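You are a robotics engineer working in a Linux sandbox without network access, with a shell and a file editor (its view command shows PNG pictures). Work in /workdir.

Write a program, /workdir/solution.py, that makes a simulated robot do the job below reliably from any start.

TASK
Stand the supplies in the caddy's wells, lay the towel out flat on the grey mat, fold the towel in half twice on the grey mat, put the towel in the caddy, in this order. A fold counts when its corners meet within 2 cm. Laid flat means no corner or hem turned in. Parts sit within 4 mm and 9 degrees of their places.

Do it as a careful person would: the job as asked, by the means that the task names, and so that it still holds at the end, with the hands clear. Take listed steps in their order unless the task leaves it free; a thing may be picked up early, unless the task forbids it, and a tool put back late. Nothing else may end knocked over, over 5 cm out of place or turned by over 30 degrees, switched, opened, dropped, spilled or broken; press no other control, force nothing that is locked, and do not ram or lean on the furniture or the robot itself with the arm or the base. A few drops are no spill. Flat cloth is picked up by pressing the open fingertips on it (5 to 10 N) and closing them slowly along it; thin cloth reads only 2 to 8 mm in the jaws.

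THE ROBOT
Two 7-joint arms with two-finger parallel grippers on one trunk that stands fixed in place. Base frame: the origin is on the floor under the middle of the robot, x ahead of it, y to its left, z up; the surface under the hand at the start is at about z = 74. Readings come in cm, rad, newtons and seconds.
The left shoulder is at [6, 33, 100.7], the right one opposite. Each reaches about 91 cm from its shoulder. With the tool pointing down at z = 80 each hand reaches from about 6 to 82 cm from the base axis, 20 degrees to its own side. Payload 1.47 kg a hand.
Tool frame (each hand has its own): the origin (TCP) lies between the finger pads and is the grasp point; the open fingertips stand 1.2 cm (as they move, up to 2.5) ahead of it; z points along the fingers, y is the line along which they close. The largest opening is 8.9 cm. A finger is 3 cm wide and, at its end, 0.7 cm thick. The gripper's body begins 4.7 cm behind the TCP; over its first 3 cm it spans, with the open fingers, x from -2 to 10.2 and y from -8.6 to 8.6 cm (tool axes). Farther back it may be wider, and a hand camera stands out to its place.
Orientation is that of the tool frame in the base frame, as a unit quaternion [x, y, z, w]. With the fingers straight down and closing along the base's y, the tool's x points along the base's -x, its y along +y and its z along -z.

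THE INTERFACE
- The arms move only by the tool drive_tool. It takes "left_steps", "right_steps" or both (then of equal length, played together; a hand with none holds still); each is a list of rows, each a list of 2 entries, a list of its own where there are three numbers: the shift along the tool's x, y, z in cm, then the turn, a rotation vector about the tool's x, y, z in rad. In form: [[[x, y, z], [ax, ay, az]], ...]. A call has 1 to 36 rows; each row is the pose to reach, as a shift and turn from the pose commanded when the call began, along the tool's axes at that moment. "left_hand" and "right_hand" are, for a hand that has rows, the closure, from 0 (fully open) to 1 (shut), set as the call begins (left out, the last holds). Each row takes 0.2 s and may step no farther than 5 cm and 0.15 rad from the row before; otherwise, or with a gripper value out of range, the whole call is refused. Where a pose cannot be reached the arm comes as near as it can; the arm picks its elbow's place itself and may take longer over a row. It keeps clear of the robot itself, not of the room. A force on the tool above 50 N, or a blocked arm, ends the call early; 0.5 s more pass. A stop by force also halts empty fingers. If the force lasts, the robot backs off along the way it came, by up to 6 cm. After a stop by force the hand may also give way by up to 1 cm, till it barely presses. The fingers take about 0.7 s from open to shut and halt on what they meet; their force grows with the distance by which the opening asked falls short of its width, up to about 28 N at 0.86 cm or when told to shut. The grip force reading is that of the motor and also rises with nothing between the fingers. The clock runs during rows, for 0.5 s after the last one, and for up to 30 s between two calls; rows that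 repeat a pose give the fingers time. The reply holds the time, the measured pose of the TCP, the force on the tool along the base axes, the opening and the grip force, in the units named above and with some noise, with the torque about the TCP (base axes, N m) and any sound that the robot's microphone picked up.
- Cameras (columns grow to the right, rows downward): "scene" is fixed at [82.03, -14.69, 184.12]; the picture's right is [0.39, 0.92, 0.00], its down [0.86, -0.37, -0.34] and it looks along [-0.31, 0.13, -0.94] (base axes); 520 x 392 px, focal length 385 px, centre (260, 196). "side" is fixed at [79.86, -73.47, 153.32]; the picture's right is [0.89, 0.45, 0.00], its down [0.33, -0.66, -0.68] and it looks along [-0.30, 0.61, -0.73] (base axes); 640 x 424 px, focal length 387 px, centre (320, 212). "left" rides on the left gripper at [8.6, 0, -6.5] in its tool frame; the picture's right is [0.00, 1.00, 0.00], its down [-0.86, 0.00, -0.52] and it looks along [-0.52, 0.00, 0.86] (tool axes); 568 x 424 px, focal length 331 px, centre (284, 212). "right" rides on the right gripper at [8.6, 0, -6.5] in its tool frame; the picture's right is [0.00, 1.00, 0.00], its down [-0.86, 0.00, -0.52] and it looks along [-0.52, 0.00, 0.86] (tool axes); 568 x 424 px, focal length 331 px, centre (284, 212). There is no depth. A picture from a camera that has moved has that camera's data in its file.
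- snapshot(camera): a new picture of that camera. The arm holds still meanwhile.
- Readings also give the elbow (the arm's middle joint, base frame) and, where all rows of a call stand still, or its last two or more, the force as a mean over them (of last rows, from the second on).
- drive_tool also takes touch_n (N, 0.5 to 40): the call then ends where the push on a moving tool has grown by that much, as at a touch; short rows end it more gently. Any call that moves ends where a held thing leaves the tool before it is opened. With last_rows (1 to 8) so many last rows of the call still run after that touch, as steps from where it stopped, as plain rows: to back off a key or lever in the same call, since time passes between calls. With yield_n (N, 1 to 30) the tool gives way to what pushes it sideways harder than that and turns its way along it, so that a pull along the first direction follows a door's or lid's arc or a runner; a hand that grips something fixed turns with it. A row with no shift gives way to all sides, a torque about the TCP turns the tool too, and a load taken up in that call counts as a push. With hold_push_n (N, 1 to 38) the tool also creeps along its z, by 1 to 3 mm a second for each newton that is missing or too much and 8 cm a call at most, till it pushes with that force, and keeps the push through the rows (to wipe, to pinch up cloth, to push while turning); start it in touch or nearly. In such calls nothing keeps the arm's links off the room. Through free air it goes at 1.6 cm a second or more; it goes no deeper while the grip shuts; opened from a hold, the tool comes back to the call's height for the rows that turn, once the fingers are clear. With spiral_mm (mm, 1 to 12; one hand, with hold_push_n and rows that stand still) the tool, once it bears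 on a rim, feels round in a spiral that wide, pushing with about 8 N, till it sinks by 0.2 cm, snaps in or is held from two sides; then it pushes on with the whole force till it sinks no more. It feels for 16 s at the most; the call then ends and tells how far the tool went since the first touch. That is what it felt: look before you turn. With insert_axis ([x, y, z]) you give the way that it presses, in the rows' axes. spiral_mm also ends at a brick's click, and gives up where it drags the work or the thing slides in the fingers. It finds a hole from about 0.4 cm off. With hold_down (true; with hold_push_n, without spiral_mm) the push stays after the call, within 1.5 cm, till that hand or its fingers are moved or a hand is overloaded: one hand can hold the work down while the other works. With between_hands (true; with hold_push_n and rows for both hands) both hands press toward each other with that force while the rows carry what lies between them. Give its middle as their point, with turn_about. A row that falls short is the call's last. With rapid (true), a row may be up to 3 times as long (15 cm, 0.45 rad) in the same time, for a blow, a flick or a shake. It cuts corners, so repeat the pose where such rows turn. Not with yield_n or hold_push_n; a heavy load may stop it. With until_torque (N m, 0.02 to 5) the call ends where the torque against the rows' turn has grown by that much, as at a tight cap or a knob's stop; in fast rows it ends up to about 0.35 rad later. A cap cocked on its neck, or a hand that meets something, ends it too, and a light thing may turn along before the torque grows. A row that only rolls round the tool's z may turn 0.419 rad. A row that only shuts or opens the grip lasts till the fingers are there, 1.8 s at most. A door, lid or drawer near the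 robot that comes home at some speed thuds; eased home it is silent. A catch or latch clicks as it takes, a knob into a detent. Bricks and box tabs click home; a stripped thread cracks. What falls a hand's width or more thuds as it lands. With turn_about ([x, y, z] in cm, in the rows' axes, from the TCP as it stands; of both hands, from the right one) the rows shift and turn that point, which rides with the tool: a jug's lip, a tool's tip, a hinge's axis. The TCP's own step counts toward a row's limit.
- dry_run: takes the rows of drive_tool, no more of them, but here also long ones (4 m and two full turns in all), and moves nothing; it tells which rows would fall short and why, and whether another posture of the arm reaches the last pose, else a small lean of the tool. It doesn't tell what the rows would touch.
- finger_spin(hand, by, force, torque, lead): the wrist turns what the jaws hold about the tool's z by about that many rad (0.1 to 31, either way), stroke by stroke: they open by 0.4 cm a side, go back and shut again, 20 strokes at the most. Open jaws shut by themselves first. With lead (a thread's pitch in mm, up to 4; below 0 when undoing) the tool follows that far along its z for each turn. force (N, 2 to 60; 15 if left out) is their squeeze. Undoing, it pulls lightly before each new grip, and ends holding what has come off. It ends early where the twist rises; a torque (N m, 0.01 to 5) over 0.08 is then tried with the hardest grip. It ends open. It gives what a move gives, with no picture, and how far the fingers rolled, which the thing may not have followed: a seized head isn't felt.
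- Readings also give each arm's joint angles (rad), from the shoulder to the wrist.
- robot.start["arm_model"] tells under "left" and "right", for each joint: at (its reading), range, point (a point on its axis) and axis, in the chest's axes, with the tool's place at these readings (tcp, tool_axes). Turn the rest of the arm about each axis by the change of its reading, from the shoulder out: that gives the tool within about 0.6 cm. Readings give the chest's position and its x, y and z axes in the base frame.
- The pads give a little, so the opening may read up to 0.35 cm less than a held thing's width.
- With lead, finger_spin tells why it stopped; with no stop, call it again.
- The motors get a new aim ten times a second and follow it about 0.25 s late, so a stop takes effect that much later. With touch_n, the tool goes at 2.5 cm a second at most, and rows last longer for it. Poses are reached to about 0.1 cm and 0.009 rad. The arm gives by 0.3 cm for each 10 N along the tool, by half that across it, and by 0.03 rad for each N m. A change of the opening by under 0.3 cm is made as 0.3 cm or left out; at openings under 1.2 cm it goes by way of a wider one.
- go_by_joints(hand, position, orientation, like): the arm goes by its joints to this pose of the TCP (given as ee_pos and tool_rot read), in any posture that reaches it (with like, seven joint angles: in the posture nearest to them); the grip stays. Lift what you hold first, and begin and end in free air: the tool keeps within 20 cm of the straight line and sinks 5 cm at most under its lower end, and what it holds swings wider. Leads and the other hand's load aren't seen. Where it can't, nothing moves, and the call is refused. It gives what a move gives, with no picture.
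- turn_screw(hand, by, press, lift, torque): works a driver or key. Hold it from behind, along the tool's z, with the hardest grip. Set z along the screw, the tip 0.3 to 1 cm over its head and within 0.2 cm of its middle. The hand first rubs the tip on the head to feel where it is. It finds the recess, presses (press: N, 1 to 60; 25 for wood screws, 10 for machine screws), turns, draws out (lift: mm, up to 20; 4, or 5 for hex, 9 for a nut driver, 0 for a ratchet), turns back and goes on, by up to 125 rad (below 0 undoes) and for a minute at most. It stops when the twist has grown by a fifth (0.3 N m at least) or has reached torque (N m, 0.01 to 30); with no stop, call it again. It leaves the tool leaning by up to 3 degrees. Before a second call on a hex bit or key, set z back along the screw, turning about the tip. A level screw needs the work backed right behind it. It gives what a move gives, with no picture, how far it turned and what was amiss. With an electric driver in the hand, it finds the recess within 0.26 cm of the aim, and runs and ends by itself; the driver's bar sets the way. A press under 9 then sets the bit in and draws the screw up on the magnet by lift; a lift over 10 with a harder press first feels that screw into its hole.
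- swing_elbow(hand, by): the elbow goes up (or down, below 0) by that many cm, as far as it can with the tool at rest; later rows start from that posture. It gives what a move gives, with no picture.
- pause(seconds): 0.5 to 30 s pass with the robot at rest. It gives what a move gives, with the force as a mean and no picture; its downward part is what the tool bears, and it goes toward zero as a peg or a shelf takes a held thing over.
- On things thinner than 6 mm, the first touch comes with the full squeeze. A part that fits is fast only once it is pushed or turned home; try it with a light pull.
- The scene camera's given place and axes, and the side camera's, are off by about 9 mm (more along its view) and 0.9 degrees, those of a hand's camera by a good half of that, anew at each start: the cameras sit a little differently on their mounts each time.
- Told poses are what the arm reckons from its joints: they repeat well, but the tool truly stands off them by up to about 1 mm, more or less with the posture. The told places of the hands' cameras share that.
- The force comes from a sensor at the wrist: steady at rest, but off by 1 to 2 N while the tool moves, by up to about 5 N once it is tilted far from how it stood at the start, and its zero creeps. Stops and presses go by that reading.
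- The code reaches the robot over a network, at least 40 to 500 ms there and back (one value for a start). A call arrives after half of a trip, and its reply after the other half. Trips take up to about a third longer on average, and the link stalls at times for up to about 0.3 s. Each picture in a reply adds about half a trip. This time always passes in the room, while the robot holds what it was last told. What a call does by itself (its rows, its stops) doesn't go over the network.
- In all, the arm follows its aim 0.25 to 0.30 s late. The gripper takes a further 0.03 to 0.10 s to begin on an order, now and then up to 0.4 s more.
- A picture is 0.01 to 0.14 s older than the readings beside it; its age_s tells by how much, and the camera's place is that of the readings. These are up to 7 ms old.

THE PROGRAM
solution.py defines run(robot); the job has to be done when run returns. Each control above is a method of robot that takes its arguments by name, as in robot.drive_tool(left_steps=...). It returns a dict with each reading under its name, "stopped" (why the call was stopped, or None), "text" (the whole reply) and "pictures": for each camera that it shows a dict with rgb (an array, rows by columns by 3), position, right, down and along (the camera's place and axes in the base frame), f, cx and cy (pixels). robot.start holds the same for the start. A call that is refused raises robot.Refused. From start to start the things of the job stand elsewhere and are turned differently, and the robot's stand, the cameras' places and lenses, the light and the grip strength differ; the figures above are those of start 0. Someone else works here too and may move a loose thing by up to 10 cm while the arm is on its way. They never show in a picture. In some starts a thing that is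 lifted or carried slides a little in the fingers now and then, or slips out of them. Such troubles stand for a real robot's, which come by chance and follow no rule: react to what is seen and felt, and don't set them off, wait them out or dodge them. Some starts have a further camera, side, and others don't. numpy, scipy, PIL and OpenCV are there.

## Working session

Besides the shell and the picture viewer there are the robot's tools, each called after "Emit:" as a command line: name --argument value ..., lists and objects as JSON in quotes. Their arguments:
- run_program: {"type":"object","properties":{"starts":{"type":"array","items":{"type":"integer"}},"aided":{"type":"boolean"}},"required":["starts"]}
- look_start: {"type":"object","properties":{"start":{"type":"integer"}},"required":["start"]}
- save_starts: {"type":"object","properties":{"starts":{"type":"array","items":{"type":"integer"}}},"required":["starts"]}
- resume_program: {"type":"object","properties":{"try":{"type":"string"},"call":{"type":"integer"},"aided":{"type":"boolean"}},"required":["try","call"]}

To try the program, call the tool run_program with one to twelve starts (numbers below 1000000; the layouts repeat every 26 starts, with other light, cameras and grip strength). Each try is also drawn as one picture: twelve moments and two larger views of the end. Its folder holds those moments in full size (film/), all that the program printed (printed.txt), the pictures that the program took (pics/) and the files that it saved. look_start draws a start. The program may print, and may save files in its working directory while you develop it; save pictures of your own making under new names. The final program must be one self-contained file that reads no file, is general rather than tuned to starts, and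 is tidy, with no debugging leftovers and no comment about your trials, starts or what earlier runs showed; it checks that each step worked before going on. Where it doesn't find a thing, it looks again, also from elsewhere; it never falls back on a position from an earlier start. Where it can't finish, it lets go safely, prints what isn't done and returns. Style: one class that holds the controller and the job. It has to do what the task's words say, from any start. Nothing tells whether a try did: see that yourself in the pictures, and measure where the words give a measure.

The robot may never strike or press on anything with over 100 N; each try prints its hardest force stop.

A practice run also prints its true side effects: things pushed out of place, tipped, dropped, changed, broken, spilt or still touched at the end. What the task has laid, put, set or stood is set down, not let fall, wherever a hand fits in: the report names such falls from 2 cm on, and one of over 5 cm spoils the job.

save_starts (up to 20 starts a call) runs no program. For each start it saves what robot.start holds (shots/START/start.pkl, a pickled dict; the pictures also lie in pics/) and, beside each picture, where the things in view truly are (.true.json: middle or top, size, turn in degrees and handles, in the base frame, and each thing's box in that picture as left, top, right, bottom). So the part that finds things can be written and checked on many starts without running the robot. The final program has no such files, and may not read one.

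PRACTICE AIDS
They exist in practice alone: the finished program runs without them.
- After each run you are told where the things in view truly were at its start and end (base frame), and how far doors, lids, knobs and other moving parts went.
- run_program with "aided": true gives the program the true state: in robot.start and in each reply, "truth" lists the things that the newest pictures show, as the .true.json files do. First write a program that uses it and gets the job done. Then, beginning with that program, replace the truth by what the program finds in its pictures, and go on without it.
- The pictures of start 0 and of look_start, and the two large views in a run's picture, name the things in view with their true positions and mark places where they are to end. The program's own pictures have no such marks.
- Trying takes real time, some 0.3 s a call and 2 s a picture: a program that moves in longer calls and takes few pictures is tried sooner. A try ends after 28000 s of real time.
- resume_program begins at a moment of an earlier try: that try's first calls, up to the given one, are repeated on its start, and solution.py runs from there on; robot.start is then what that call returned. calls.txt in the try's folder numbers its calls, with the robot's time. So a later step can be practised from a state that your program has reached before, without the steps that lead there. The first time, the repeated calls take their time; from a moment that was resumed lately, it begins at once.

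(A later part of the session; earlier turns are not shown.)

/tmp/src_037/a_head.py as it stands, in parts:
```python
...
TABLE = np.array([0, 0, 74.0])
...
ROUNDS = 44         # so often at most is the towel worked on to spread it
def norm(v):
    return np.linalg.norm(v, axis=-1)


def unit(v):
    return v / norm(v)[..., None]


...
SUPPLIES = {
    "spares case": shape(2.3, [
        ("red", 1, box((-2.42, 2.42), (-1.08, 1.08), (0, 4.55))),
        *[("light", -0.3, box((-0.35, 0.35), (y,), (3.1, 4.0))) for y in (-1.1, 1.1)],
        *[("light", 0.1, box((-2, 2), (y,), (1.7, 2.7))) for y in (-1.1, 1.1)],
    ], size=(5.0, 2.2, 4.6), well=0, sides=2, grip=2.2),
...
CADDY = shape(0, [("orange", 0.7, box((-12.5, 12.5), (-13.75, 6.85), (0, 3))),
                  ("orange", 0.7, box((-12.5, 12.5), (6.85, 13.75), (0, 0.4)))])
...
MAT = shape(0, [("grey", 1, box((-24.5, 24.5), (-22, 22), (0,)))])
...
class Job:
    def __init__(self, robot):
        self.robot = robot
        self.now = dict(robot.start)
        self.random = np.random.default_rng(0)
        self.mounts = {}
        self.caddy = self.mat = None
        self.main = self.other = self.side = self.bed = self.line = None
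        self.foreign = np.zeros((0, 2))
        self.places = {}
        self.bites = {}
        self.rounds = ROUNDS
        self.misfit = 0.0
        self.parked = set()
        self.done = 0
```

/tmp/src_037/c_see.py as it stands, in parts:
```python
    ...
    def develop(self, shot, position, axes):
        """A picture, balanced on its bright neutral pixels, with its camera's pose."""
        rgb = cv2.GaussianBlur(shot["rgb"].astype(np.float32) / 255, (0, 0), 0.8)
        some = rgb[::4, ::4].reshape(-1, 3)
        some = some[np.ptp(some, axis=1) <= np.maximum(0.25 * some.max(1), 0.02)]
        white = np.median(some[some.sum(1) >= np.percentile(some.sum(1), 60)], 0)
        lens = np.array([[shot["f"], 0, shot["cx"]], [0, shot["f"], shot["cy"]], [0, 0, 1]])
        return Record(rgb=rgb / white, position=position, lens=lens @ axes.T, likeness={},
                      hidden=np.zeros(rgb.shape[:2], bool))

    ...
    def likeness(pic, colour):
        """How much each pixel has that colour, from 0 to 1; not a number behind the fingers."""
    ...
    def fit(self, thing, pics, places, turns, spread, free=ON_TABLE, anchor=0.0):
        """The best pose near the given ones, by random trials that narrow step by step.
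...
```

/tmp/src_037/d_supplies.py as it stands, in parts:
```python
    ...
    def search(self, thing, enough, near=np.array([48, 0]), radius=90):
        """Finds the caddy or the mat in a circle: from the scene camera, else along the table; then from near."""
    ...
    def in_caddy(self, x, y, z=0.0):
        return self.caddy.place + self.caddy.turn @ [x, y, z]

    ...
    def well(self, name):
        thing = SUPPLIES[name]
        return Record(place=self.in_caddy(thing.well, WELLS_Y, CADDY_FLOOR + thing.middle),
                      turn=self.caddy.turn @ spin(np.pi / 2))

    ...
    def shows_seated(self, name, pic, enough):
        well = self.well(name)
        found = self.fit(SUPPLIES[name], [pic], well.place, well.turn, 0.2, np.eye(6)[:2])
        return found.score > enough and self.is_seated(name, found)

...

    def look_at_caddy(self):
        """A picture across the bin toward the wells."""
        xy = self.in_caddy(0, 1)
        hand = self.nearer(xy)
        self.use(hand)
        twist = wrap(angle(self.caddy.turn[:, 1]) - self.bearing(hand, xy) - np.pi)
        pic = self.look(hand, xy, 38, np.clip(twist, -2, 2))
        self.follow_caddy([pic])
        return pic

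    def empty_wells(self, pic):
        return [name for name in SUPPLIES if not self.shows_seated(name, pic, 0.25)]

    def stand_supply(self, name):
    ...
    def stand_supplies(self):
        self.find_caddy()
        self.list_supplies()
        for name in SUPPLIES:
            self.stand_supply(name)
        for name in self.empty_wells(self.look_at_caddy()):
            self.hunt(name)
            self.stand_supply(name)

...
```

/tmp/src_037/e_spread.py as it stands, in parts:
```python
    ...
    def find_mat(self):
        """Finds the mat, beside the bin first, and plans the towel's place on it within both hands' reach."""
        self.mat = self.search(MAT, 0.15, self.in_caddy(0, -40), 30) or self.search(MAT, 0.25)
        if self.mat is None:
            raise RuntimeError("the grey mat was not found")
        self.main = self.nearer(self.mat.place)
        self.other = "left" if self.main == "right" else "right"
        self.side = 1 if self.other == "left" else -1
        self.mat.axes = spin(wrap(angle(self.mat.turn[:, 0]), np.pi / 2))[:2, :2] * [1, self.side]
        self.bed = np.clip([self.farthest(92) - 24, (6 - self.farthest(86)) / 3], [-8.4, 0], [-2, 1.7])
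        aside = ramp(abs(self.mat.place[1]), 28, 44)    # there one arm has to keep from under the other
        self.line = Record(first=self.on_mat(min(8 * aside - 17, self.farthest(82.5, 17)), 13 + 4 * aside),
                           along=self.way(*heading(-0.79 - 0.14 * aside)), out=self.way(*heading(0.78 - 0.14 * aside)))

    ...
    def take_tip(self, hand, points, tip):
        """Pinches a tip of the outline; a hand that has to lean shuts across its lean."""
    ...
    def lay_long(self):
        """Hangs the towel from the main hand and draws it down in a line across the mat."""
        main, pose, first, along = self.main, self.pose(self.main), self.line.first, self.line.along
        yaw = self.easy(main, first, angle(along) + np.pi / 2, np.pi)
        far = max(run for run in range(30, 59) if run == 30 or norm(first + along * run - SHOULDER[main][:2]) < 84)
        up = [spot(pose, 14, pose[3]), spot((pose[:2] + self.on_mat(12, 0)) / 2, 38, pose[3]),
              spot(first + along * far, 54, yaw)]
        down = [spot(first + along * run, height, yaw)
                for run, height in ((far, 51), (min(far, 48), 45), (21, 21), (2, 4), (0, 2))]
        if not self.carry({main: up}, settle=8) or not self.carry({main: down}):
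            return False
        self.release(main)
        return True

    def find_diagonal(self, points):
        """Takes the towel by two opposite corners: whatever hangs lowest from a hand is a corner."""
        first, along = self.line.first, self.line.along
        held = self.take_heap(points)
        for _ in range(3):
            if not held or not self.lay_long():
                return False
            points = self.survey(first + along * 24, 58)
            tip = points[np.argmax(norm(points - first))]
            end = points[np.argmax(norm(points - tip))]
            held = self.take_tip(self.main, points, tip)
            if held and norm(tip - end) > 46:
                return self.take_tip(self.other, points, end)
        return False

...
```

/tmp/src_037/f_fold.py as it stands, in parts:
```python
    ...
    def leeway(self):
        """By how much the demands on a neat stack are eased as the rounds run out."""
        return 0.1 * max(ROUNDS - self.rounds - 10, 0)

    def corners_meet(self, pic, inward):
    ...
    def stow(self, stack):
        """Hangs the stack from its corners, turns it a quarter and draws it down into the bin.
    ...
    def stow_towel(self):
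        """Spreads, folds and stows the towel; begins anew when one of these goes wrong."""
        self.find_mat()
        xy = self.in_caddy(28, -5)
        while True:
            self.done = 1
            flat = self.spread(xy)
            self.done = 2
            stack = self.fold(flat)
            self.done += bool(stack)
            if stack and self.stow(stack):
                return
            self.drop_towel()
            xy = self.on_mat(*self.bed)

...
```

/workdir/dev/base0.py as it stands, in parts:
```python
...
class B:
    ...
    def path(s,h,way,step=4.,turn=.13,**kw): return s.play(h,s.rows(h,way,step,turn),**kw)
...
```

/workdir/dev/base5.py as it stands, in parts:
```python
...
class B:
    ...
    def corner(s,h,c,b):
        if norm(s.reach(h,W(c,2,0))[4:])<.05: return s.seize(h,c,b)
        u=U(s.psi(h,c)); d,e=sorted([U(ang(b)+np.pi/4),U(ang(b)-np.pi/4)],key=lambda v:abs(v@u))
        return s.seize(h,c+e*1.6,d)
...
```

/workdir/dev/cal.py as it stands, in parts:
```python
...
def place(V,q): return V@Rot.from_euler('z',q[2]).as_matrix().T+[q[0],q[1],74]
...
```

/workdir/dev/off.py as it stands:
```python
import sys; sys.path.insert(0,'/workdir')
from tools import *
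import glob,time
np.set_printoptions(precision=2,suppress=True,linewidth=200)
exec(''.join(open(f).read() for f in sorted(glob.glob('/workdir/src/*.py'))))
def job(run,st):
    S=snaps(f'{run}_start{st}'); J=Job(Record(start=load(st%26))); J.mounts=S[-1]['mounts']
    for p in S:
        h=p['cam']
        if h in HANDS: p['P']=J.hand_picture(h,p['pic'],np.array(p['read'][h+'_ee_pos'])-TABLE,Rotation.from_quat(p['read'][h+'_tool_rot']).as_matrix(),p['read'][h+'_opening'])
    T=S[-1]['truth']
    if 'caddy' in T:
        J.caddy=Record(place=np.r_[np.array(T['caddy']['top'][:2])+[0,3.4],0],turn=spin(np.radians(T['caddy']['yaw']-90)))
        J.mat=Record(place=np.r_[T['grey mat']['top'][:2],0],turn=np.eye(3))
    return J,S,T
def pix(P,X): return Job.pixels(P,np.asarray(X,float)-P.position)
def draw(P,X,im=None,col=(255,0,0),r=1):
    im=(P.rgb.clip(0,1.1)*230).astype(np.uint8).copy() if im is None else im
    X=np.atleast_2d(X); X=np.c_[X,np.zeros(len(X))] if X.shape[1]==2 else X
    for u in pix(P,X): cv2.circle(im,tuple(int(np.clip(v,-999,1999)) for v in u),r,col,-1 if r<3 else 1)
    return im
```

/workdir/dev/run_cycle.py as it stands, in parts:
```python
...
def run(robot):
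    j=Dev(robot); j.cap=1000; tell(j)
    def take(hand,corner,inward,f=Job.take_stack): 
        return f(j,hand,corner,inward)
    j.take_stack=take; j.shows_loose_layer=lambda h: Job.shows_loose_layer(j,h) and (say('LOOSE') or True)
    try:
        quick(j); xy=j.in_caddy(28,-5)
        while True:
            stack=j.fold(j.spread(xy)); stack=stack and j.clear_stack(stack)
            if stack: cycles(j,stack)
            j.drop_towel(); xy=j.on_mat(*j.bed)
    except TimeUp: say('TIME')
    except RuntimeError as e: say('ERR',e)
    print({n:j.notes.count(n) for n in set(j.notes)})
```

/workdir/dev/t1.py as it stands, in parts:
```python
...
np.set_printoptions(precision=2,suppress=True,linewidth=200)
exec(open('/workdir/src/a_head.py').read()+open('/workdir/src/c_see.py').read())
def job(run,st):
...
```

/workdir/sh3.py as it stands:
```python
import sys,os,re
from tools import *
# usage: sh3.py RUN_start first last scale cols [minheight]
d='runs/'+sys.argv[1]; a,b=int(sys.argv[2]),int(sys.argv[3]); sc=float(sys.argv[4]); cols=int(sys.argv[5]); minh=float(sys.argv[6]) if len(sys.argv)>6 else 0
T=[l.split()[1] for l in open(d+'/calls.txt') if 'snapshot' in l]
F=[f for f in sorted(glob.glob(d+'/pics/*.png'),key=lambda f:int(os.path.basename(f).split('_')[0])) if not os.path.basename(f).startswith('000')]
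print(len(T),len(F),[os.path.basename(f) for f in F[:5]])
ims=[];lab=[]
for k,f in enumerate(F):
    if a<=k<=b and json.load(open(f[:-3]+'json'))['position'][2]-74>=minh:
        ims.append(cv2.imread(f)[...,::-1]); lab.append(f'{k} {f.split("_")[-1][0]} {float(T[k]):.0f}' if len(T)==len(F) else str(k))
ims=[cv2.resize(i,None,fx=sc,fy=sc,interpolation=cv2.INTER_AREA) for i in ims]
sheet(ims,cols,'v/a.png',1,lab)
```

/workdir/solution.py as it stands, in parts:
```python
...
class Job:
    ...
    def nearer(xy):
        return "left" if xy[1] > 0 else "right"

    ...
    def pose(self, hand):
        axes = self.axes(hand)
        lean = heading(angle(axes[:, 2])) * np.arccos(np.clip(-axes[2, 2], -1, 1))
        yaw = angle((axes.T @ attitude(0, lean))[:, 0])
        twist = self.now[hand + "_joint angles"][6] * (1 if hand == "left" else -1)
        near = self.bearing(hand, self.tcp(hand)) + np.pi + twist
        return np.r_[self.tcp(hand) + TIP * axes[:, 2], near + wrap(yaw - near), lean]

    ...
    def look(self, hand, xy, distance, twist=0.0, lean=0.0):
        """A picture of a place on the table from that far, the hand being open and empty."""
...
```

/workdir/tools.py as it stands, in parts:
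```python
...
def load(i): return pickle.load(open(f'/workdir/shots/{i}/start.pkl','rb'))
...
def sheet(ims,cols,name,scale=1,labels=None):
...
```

View /workdir/v/b.png

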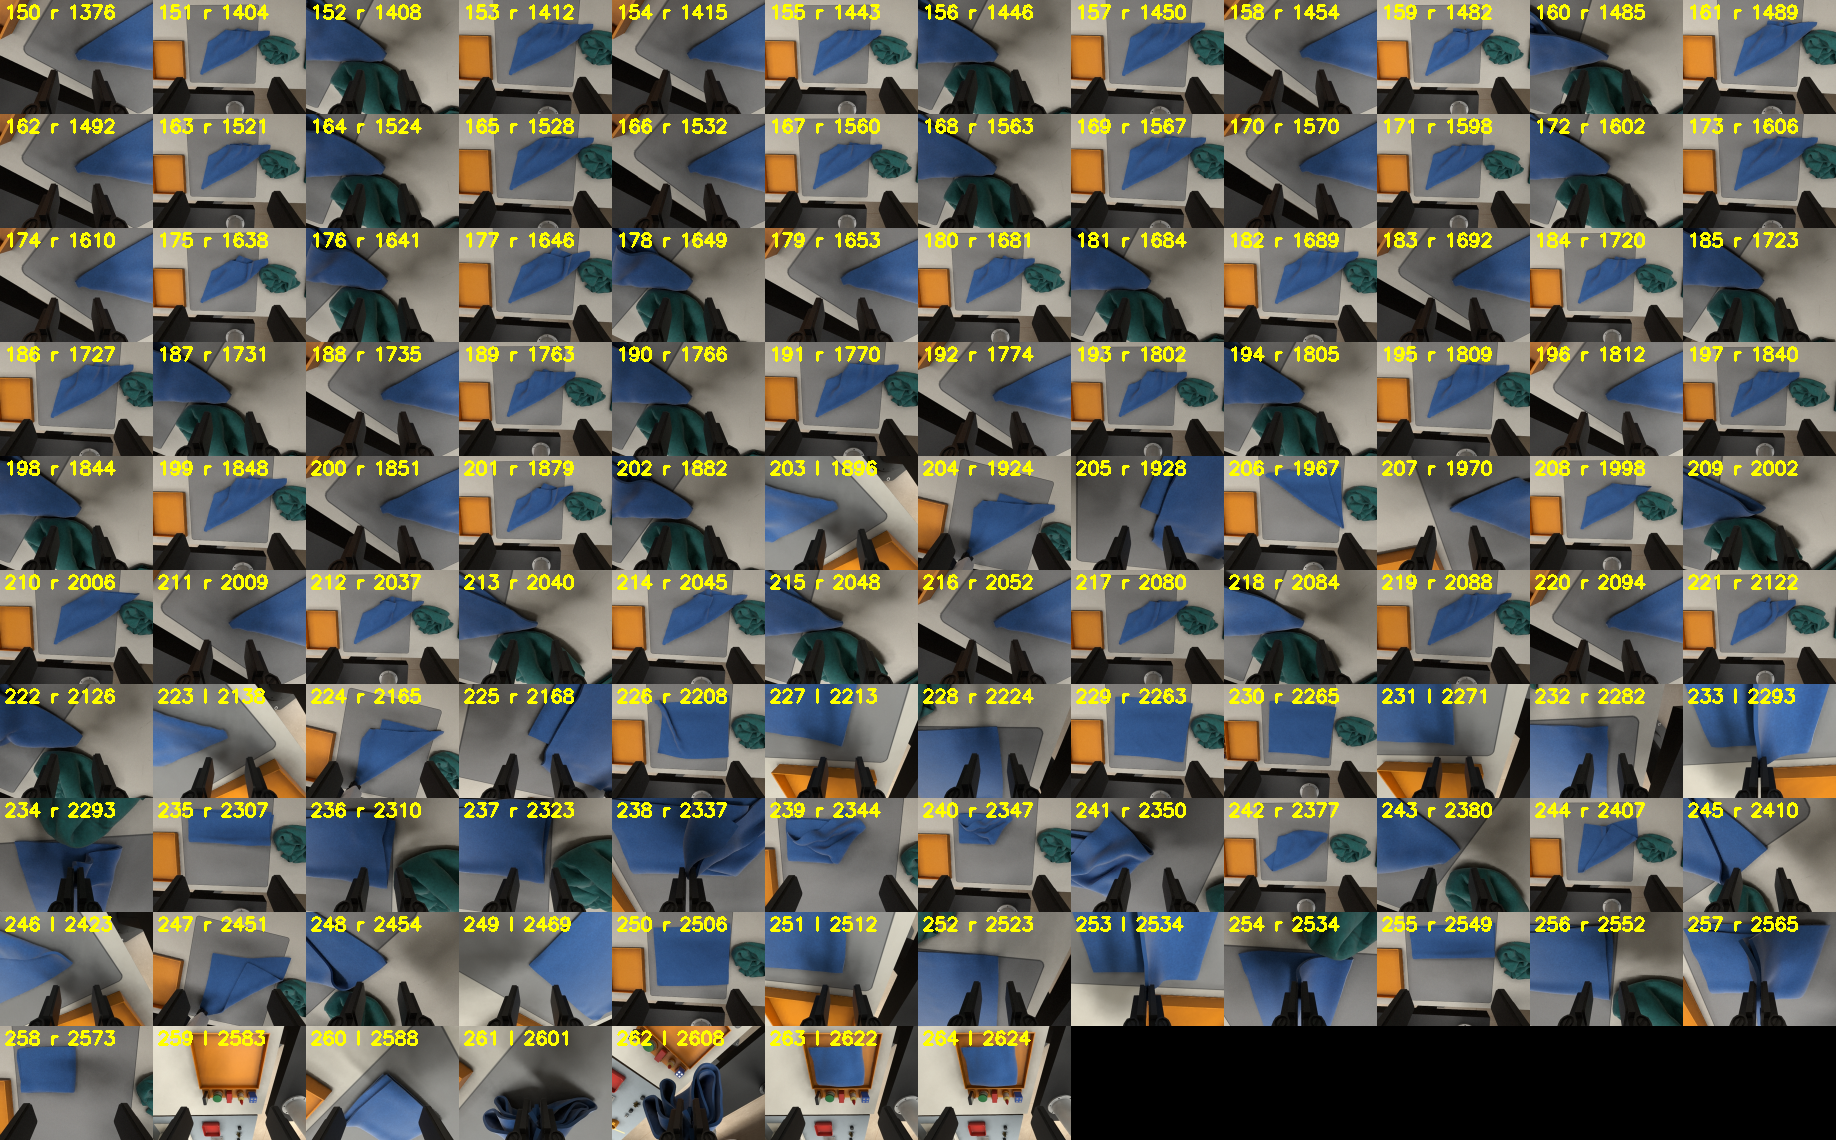

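View /workdir/v/a.png

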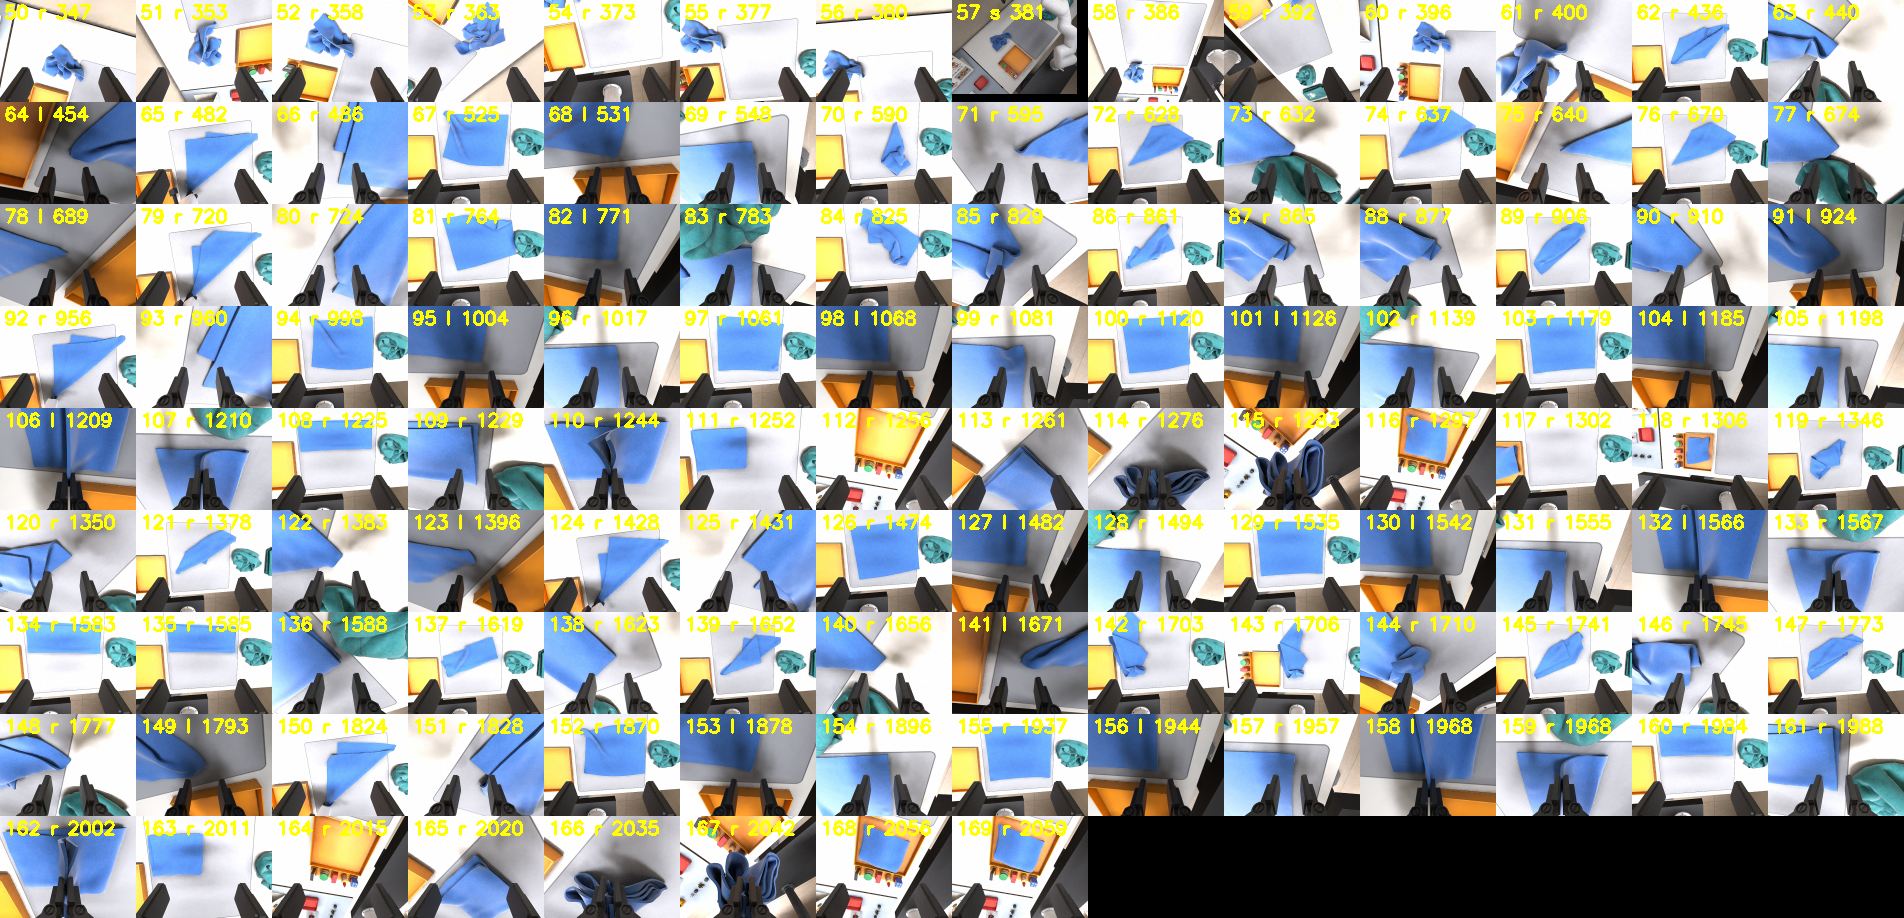

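```bash
cd /workdir && python3 sh3.py 037_start220 0 56 0.33 10; python3 - <<'E'
from tools import *
import os
F=[f for f in sorted(glob.glob('runs/037_start220/pics/*.png'),key=lambda f:int(os.path.basename(f).split('_')[0])) if not os.path.basename(f).startswith('000')]
sheet([cv2.imread(F[k])[...,::-1] for k in (116,134,169)],3,'v/b.png',1)
import numpy as np
for d in sorted(glob.glob('runs/03[67]_start*')):
    print(d[5:],*['%s %.2f'%(h[0],(cv2.imread(f'{d}/pics/000_{h}.png').min(2)>250).mean()) for h in ('left','right')],end=' | ')
E
```

```text
170 170 ['005_left.png', '007_left.png', '010_left.png', '016_right.png', '018_right.png']
036_start200 l 0.00 r 0.00 | 036_start201 l 0.00 r 0.00 | 036_start202 l 0.00 r 0.00 | 036_start203 l 0.00 r 0.00 | 036_start204 l 0.00 r 0.00 | 036_start205 l 0.00 r 0.00 | 036_start206 l 0.00 r 0.00 | 036_start207 l 0.00 r 0.00 | 036_start208 l 0.00 r 0.00 | 036_start209 l 0.00 r 0.00 | 036_start210 l 0.00 r 0.00 | 036_start211 l 0.00 r 0.00 | 037_start212 l 0.00 r 0.00 | 037_start213 l 0.00 r 0.00 | 037_start214 l 0.00 r 0.00 | 037_start215 l 0.00 r 0.00 | 037_start216 l 0.00 r 0.00 | 037_start217 l 0.00 r 0.00 | 037_start218 l 0.00 r 0.00 | 037_start219 l 0.00 r 0.00 | 037_start220 l 0.00 r 0.20 | 037_start221 l 0.00 r 0.00 | 037_start222 l 0.00 r 0.00 | 037_start223 l 0.00 r 0.00 | 
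```

View /workdir/v/a.png

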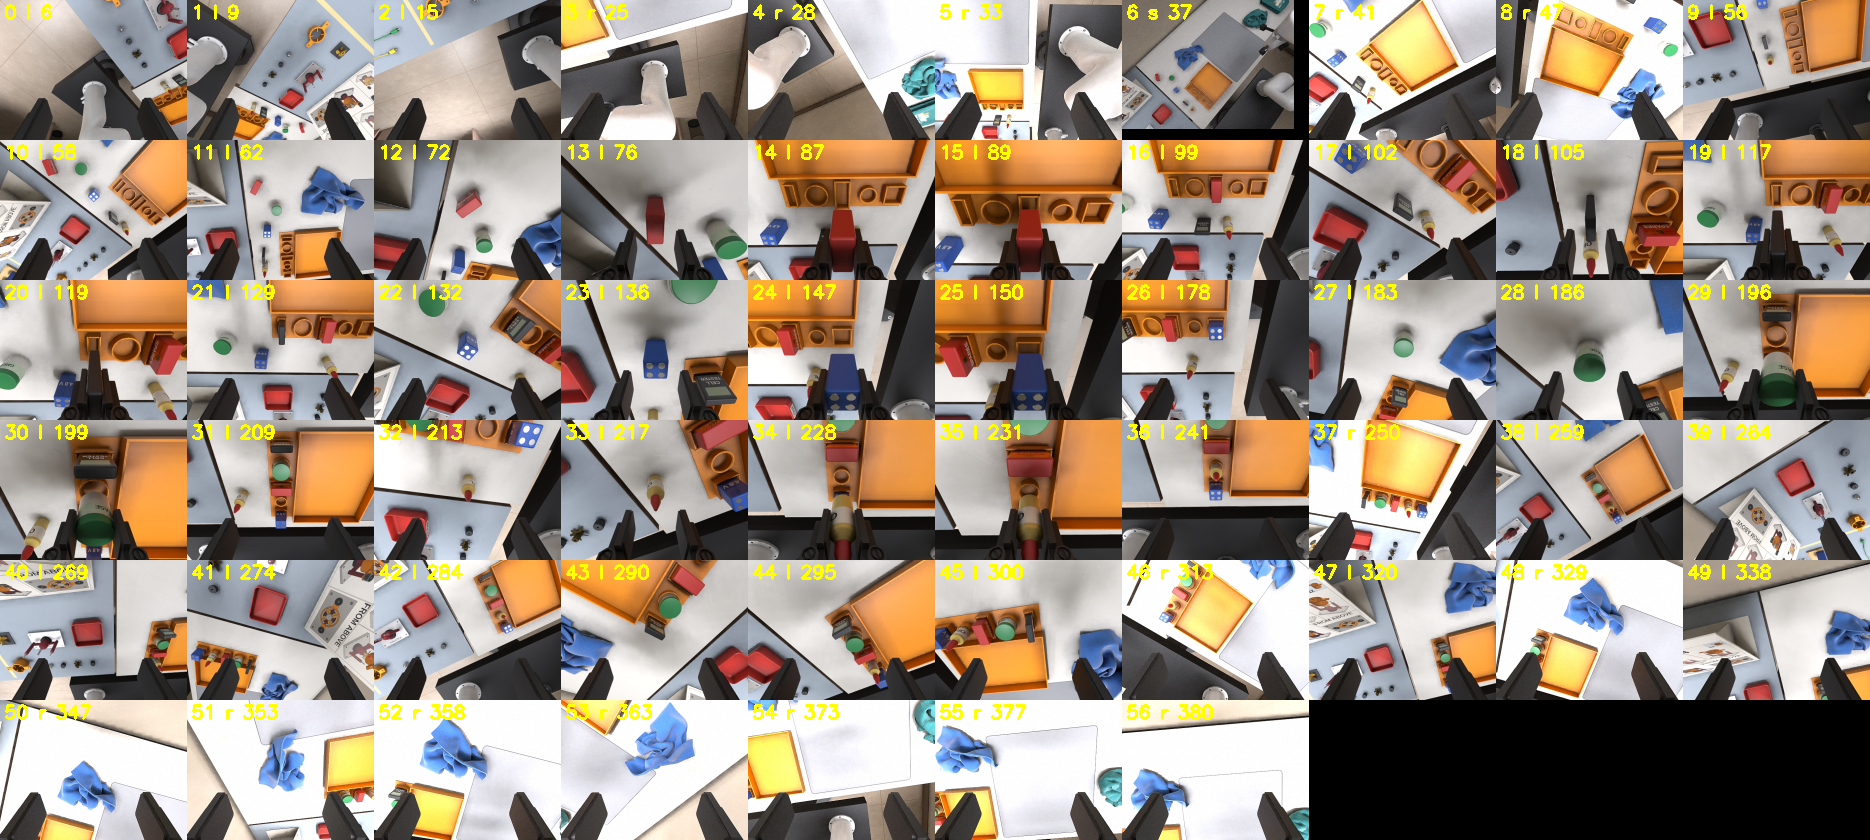

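View /workdir/v/b.png

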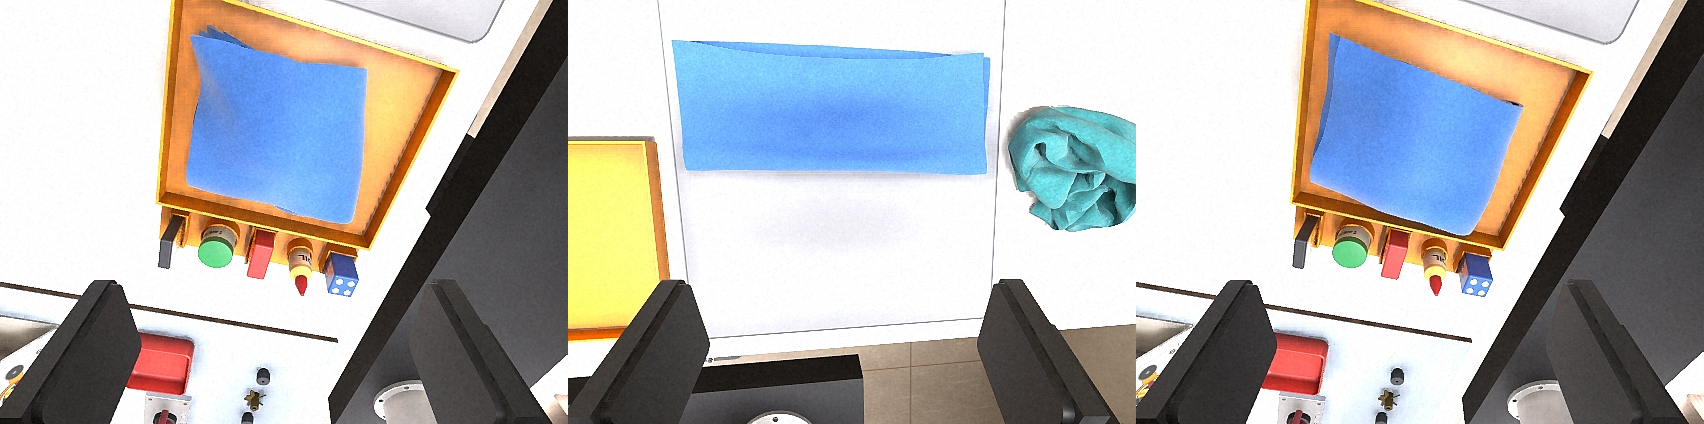

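```bash
cd /workdir && ls shots | wc -l; python3 - <<'E'
from tools import *
import os,re
seen={}
for d in glob.glob('runs/*_start*')+glob.glob('shots/*'):
    n=int(re.search(r'(\d+)$',d).group(1))
    for h in ('left','right','scene'):
        f=f'{d}/pics/000_{h}.png'
        if os.path.exists(f) and (n,h) not in seen:
            im=cv2.imread(f); seen[n,h]=((im.min(2)>250).mean(),(im.max(2)>250).mean(),im.mean())
print(len(seen))
for h in ('left','right','scene'):
    L=sorted([(v,k) for k,v in seen.items() if k[1]==h],reverse=True)
    print(h,len(L),[(k[0],round(v[0],2),round(v[1],2),int(v[2])) for v,k in L[:8]]); m=np.array([v[2] for v,k in L]); print(np.sort(m).astype(int)[[0,1,2,3,5,10,len(m)//2,-10,-5,-3,-2,-1]])
E
```

```text
26
342
left 114 [(134, np.float64(0.03), np.float64(0.05), 156), (63, np.float64(0.01), np.float64(0.02), 140), (7, np.float64(0.0), np.float64(0.1), 145), (80, np.float64(0.0), np.float64(0.01), 136), (220, np.float64(0.0), np.float64(0.09), 152), (206, np.float64(0.0), np.float64(0.0), 144), (17, np.float64(0.0), np.float64(0.04), 139), (142, np.float64(0.0), np.float64(0.1), 152)]
[ 91  93  97  97 102 108 129 147 151 152 156 156]
right 114 [(220, np.float64(0.2), np.float64(0.31), 192), (134, np.float64(0.18), np.float64(0.31), 181), (119, np.float64(0.12), np.float64(0.27), 180), (150, np.float64(0.05), np.float64(0.26), 167), (200, np.float64(0.0), np.float64(0.01), 157), (23, np.float64(0.0), np.float64(0.17), 169), (206, np.float64(0.0), np.float64(0.01), 146), (103, np.float64(0.0), np.float64(0.01), 149)]
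[ 99 103 105 105 106 109 128 149 167 180 181 192]
scene 114 [(211, np.float64(0.06), np.float64(0.07), 147), (111, np.float64(0.05), np.float64(0.07), 149), (105, np.float64(0.05), np.float64(0.09), 156), (87, np.float64(0.04), np.float64(0.05), 136), (106, np.float64(0.04), np.float64(0.06), 162), (108, np.float64(0.04), np.float64(0.12), 159), (54, np.float64(0.04), np.float64(0.04), 147), (55, np.float64(0.04), np.float64(0.05), 134)]
[112 116 117 117 119 121 133 151 159 162 171 175]
```

Emit:
save_starts --starts '[220]'

```text
shots/220: start.pkl, pics/000_scene.true.json, pics/000_right.true.json, pics/000_left.true.json, pics/000_side.true.json
```

```bash
cd /workdir && cat > dev/t31.py <<'E'
exec(open('/workdir/dev/off.py').read())
import os
def pics(run):
    return [f for f in sorted(glob.glob(f'/workdir/runs/{run}/pics/*.png'),key=lambda f:int(os.path.basename(f).split('_')[0])) if not os.path.basename(f).startswith('000')]
J=Job(Record(start={}))
def dev(f,gain=1):
    s=json.load(open(f[:-3]+'json')); s['rgb']=np.clip(cv2.imread(f)[...,::-1]*float(gain),0,255).astype(np.uint8)
    return J.develop(s,np.array(s['position'])-TABLE,np.column_stack([s['right'],s['down'],s['along']]))
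if __name__=='__main__':
  F=pics('037_start220')
  for gain in (1,1.1):
    print('gain',gain)
    f=J.fit(CADDY,[dev(F[7],gain),dev(F[8],gain)],[39.5,-6.2,0],np.eye(3),1.0); print('caddy',f.place,f.score)
    f=J.fit(MAT,[dev(F[58],gain),dev(F[59],gain)],[49,-44.2,0],np.eye(3),2.0); print('mat',f.place,f.score)
    for k in (37,112,116,169):
        P=dev(F[k],gain); J.caddy=J.fit(CADDY,[P],[39.5,-6.5,0],np.eye(3),0.5,anchor=.03); print(k,J.caddy.place,round(J.caddy.score,2),end=' ')
        for n in SUPPLIES:
            w=J.well(n); f=J.fit(SUPPLIES[n],[P],w.place,w.turn,0.2,np.eye(6)[:2]); print(n[:4],'%.2f/%.2f'%(f.score,norm(f.place-w.place)),end=' ')
        print()
  ims=[]
  for gain in (1,1.1):
    for k in (134,67,113,169):
        P=dev(F[k],gain); ims+=[np.dstack([J.likeness(P,c) for c in ('orange','teal','blue')])*255]
  sheet(ims,4,'v/a.png',.6)
E
python3 dev/t31.py; grep -h "<search" runs/030_start134/log.txt runs/028_start119/log.txt runs/030_start150/log.txt
```

```text
gain 1
caddy [39.36 -6.12  0.  ] 0.5103443589254468
mat [ 49.07 -44.15   0.  ] 0.11510643403138847
37 [40.06 -6.89  0.  ] 0.62 spar 0.75/0.17 cell 0.34/0.22 rece 0.56/0.37 grea 0.74/0.33 shaf 0.81/0.40 
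112 [40.07 -7.    0.  ] 0.56 spar 0.76/0.19 cell 0.27/0.19 rece 0.54/0.43 grea 0.80/0.37 shaf 0.66/0.49 
116 [40.08 -6.99  0.  ] 0.53 spar 0.75/0.18 cell 0.29/0.22 rece 0.56/0.43 grea 0.80/0.36 shaf 0.76/0.43 
169 [40.07 -6.97  0.  ] 0.51 spar 0.77/0.17 cell 0.31/0.21 rece 0.57/0.46 grea 0.78/0.35 shaf 0.75/0.43 
gain 1.1
caddy [39.1  -6.62  0.  ] 0.4960381027837875
mat [ 48.51 -44.16   0.  ] 0.1110536312851152
37 [40.07 -6.91  0.  ] 0.58 spar 0.75/0.19 cell 0.31/0.23 rece 0.55/0.40 grea 0.74/0.35 shaf 0.76/0.44 
112 [40.12 -7.04  0.  ] 0.6 spar 0.74/0.20 cell 0.22/0.20 rece 0.53/0.50 grea 0.77/0.38 shaf 0.56/0.52 
116 [40.16 -7.02  0.  ] 0.5 spar 0.75/0.22 cell 0.25/0.23 rece 0.55/0.49 grea 0.79/0.37 shaf 0.68/0.48 
169 [40.14 -7.    0.  ] 0.51 spar 0.77/0.22 cell 0.27/0.23 rece 0.56/0.49 grea 0.77/0.37 shaf 0.63/0.47 
<search {place=[39.25 -6.36  0.  ] turn=(yaw-0 z[0. 0. 1.]) score=0.61}
<search {place=[ 49.55 -44.42   0.  ] turn=(yaw-0 z[0. 0. 1.]) score=0.31}
<search {place=[39.58 13.93  0.  ] turn=(yaw-0 z[0. 0. 1.]) score=0.67}
<search {place=[ 49.21 -23.72   0.  ] turn=(yaw0 z[0. 0. 1.]) score=0.49}
<search {place=[ 39.4 -16.1   0. ] turn=(yaw0 z[0. 0. 1.]) score=0.78}
<search {place=[ 49.22 -54.41   0.  ] turn=(yaw-180 z[0. 0. 1.]) score=0.45}
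```

View /workdir/v/a.png

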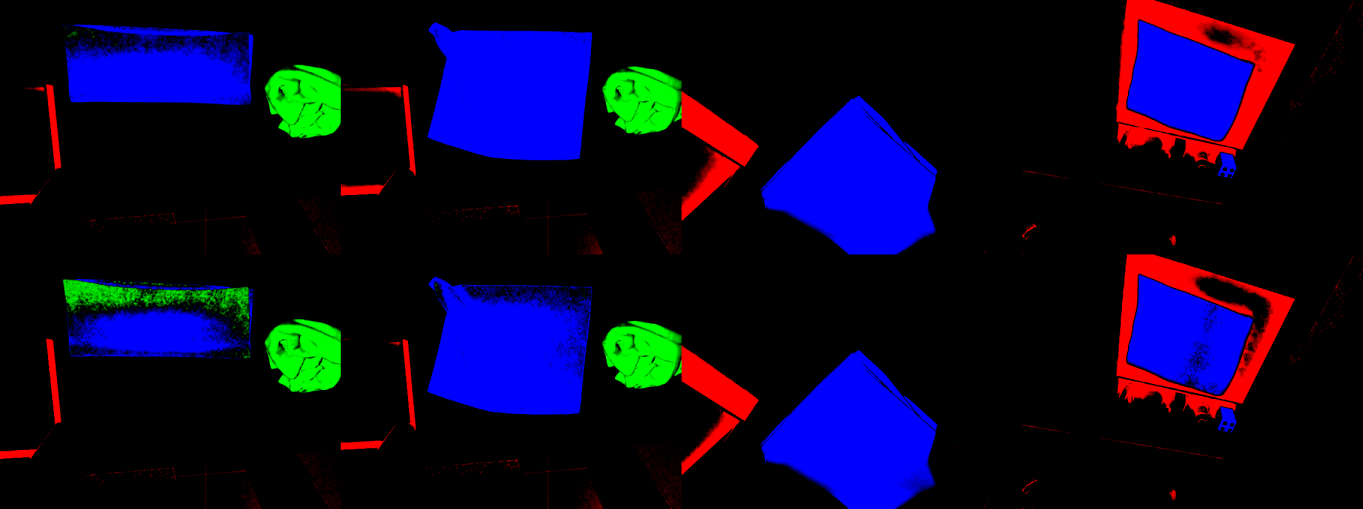

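```bash
cd /workdir && python3 - <<'E'
def sub(f,a,b,n=1):
    s=open(f).read(); assert s.count(a)==n,(f,a,s.count(a)); open(f,'w').write(s.replace(a,b))
sub('src/a_head.py',"        self.misfit = 0.0\n","        self.stacks = 0\n        self.misfit = self.veer = 0.0\n")
# clipped blue
sub('src/c_see.py','''        """A picture, balanced on its bright neutral pixels, with its camera's pose."""
        rgb = cv2.GaussianBlur(shot["rgb"].astype(np.float32) / 255, (0, 0), 0.8)
''','''        """A picture, balanced on its bright neutral pixels, with its camera's pose.

        Where overexposure has clipped the blue of a blue thing, it is restored.
        """
        rgb = cv2.GaussianBlur(shot["rgb"].astype(np.float32) / 255, (0, 0), 0.8)
        red, green, blue = cv2.split(rgb)
        rgb[..., 2] = np.where((blue > 0.96) & (red < 0.7), np.maximum(blue, 2 * green - red), blue)
''')
# second look at the wells
sub('src/d_supplies.py','''    def look_at_caddy(self):
        """A picture across the bin toward the wells."""
        xy = self.in_caddy(0, 1)
        hand = self.nearer(xy)
''','''    def look_at_caddy(self, hand=None, distance=38):
        """A picture across the bin toward the wells."""
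        xy = self.in_caddy(0, 1)
        hand = hand or self.nearer(xy)
''')
sub('src/d_supplies.py',"self.look(hand, xy, 38, np.clip","self.look(hand, xy, distance, np.clip")
sub('src/d_supplies.py','''    def empty_wells(self, pic):
        return [name for name in SUPPLIES if not self.shows_seated(name, pic, 0.25)]
''','''    def empty_wells(self):
        """The supplies that don't show in their wells, not even in a second, closer look."""
        missing = list(SUPPLIES)
        for view in ((None, 38), ("left", 32)):
            if missing:
                pic = self.look_at_caddy(*view)
                missing = [name for name in missing if not self.shows_seated(name, pic, 0.25)]
        return missing
''')
sub('src/d_supplies.py',"self.empty_wells(self.look_at_caddy())","self.empty_wells()")
sub('src/f_fold.py',"self.empty_wells(self.look_at_caddy())","self.empty_wells()")
# mat
sub('src/e_spread.py','''        self.mat = self.search(MAT, 0.15, self.in_caddy(0, -40), 30) or self.search(MAT, 0.25)
''','''        beside = self.in_caddy(0, -40), 30
        self.mat = self.search(MAT, 0.15, *beside) or self.search(MAT, 0.07, *beside) or self.search(MAT, 0.25)
''')
# veer
sub('src/e_spread.py','''        main, pose, first, along = self.main, self.pose(self.main), self.line.first, self.line.along
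''','''        main, pose, first = self.main, self.pose(self.main), self.line.first
        along = unit(self.line.along + self.veer * self.line.out)
''')
sub('src/e_spread.py','''        """Takes the towel by two opposite corners: whatever hangs lowest from a hand is a corner."""
''','''        """Takes the towel by two opposite corners: whatever hangs lowest from a hand is a corner.

        If that corner lands where it can't be taken, the next line veers to another place.
        """
''')
sub('src/e_spread.py','''            held = self.take_tip(self.main, points, tip)
''','''            held = self.take_tip(self.main, points, tip)
            self.veer = 0.0 if held or self.veer else self.random.uniform(0.2, 0.35)
''')
# leeway
sub('src/f_fold.py','''        """By how much the demands on a neat stack are eased as the rounds run out."""
        return 0.1 * max(ROUNDS - self.rounds - 10, 0)
''','''        """By how much the demands on a neat stack are eased after many stacks, or with few rounds left."""
        return 0.4 * max(self.stacks - 3, 0) + 0.2 * max(10 - self.rounds, 0)
''')
sub('src/f_fold.py','''            self.done += bool(stack)
            if stack and self.stow(stack):
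                return
''','''            if stack:
                self.done, self.stacks = 3, self.stacks + 1
                if self.stow(stack):
                    return
''')
E
sh mk.sh; awk 'length>120' solution.py; grep -n "empty_wells\|look_at_caddy" dev/mock.py; sed -n 1,200p dev/mock.py | tail -45; python3 dev/t31.py
```

```text
1419 solution.py
70:    print('stow',J.stow(stack)); F.poly=J.in_caddy(0,BIN_Y)[:2]+np.array([[-10,-8],[10,-8],[10,8],[-10,8]]); print(J.lies_in_bin(J.look_at_caddy()))
71:    print('out',J.take_heap(J.survey(J.in_caddy(28,-5)))); J.drop_towel(); J.let_go(); print(J.empty_wells(J.look_at_caddy()),J.now['t'])
        J=s.J; shot=dict(s.start['pictures'][camera]); im=np.full((424,568,3),200,np.uint8); shot['rgb']=im
        P=J.hand_picture(camera,shot,J.tcp(camera),J.axes(camera),J.opening(camera))
        for poly,col in ((J.mat.place[:2]+box((-24.5,24.5),(-22,22),(0,))[[0,1,3,2],:2],(120,120,120)),(J.caddy.place[:2]+box((-12.5,12.5),(-13.75,13.75),(0,))[[0,1,3,2],:2],(220,130,40)),(s.poly,(50,80,190))):
            uv=np.mgrid[:424,:568][::-1].reshape(2,-1).T; xy=J.ground(P,uv,.3)
            from matplotlib.path import Path
            im.reshape(-1,3)[Path(poly).contains_points(xy)]=col
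        return dict(pictures={camera:shot})
try: import matplotlib
except ImportError:
    import types
    class Path:
        def __init__(s,p): s.p=np.array(p)
        def contains_points(s,x):
            c=np.zeros(len(x),bool)
            for a,b in zip(s.p,np.roll(s.p,1,0)):
                c^=((a[1]>x[:,1])!=(b[1]>x[:,1]))&(x[:,0]<(b[0]-a[0])*(x[:,1]-a[1])/(b[1]-a[1]+1e-12)+a[0])
            return c
    m=types.ModuleType('matplotlib.path'); m.Path=Path; sys.modules['matplotlib']=types.ModuleType('matplotlib'); sys.modules['matplotlib.path']=m
def setup(st):
    J0,S,T=job('018',0); F=Fake(st); J=Job(F); F.J=J; J.mounts=J0.mounts; T=truth(st)
    J.caddy=Record(place=np.r_[np.array(T['caddy']['top'][:2])+[0,3.4],0],turn=np.eye(3))
    J.search=lambda *a: Record(place=np.r_[J.caddy.place[:2]-[-9.5,38],0],turn=np.eye(3)); J.find_mat(); J.follow_caddy=lambda p: None
    J.park('left'); J.park('right'); return J,F
def rect(J,x0,x1,y0,y1): return J.mat.place[:2]+np.array([[x0,y0],[x1,y0],[x1,y1],[x0,y1]])
if __name__=='__main__':
  for st in (0,17,20,25):
    J,F=setup(st); b=J.bed[0]; print('start',st,J.bed)
    F.poly=rect(J,5,25,22,38); pts=J.survey(J.in_caddy(28,-5)); print('heap',J.take_heap(pts))
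    first,along,out=J.line.first,J.line.along,J.line.out; print(first,along,out)
    F.poly=np.array([first,first+along*25+out*6,first+along*50,first+along*25-out*6]); print('diag',J.find_diagonal(J.survey(first+along*25)))
    F.poly=np.array([first+along*a+out*o for a,o in ((0,-3),(19.4,21.6),(25.3,17),(31.2,21.6),(50.6,-3))])
    for k in (0,1):
        J.hem_line=lambda p,a,b,f=iter((5,1) if k else (1,5)),g=J.hem_line: (g(p,a,b),next(f))[1]
        J.stretch=lambda pair,most,g=Job.stretch: (g(J,pair,most),most-4)[1]
        J.take_tip(J.other,F.poly,first); print('hem',J.find_long_hem()); del J.hem_line
    F.poly=rect(J,b-15.6+3,b+15.7+3,-19.9,19.9); J.is_flat=lambda s,f=iter((0,0,1,1,1)): next(f); flat=J.spread(J.on_mat(0,0)); print('smooth',flat.sides)
    F.poly=rect(J,b-15.6,b+15.7,-19.9,19.9); flat=J.measure(J.survey(J.on_mat(0,0))); print('f1',J.fold_once(flat))
    F.poly=rect(J,b,b+15.7,-20,20); strip=J.folded(flat,40.2,15.6); print('f2',J.fold_again(strip))
    F.poly=rect(J,b,b+16,0,20.3); stack=J.folded(strip,20.3,16); print(stack.sides)
    J.shows_loose_layer=lambda h,f=iter((1,0)): (print('left',Job.shows_loose_layer(J,h),J.pose(h)),next(f))[1]
    rel=J.release
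    def release(*h,**k): print('release at',J.pose(h[0])-np.r_[J.in_caddy(0,BIN_Y),0,0,0],J.now[h[0]+'_joint angles'][6]); rel(*h,**k)
    J.release=release
    print('stow',J.stow(stack)); F.poly=J.in_caddy(0,BIN_Y)[:2]+np.array([[-10,-8],[10,-8],[10,8],[-10,8]]); print(J.lies_in_bin(J.look_at_caddy()))
    print('out',J.take_heap(J.survey(J.in_caddy(28,-5)))); J.drop_towel(); J.let_go(); print(J.empty_wells(J.look_at_caddy()),J.now['t'])
gain 1
caddy [39.36 -6.12  0.  ] 0.5103443589254468
mat [ 49.07 -44.15   0.  ] 0.11510643403138847
37 [40.06 -6.89  0.  ] 0.62 spar 0.75/0.17 cell 0.34/0.22 rece 0.56/0.37 grea 0.74/0.33 shaf 0.81/0.40 
112 [40.07 -7.    0.  ] 0.56 spar 0.76/0.19 cell 0.27/0.19 rece 0.54/0.43 grea 0.80/0.37 shaf 0.66/0.49 
116 [40.08 -6.99  0.  ] 0.53 spar 0.75/0.18 cell 0.29/0.22 rece 0.56/0.43 grea 0.80/0.36 shaf 0.76/0.43 
169 [40.07 -6.97  0.  ] 0.51 spar 0.77/0.17 cell 0.31/0.21 rece 0.57/0.46 grea 0.78/0.35 shaf 0.75/0.43 
gain 1.1
caddy [39.1  -6.62  0.  ] 0.4960381027837875
mat [ 48.51 -44.16   0.  ] 0.1110536312851152
37 [40.07 -6.91  0.  ] 0.58 spar 0.75/0.19 cell 0.31/0.23 rece 0.55/0.40 grea 0.74/0.35 shaf 0.76/0.44 
112 [40.12 -7.04  0.  ] 0.6 spar 0.74/0.20 cell 0.22/0.20 rece 0.53/0.50 grea 0.77/0.38 shaf 0.56/0.52 
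116 [40.16 -7.02  0.  ] 0.5 spar 0.75/0.22 cell 0.25/0.23 rece 0.55/0.49 grea 0.79/0.37 shaf 0.68/0.48 
169 [40.14 -7.    0.  ] 0.51 spar 0.77/0.22 cell 0.27/0.23 rece 0.56/0.49 grea 0.77/0.37 shaf 0.63/0.47 
```

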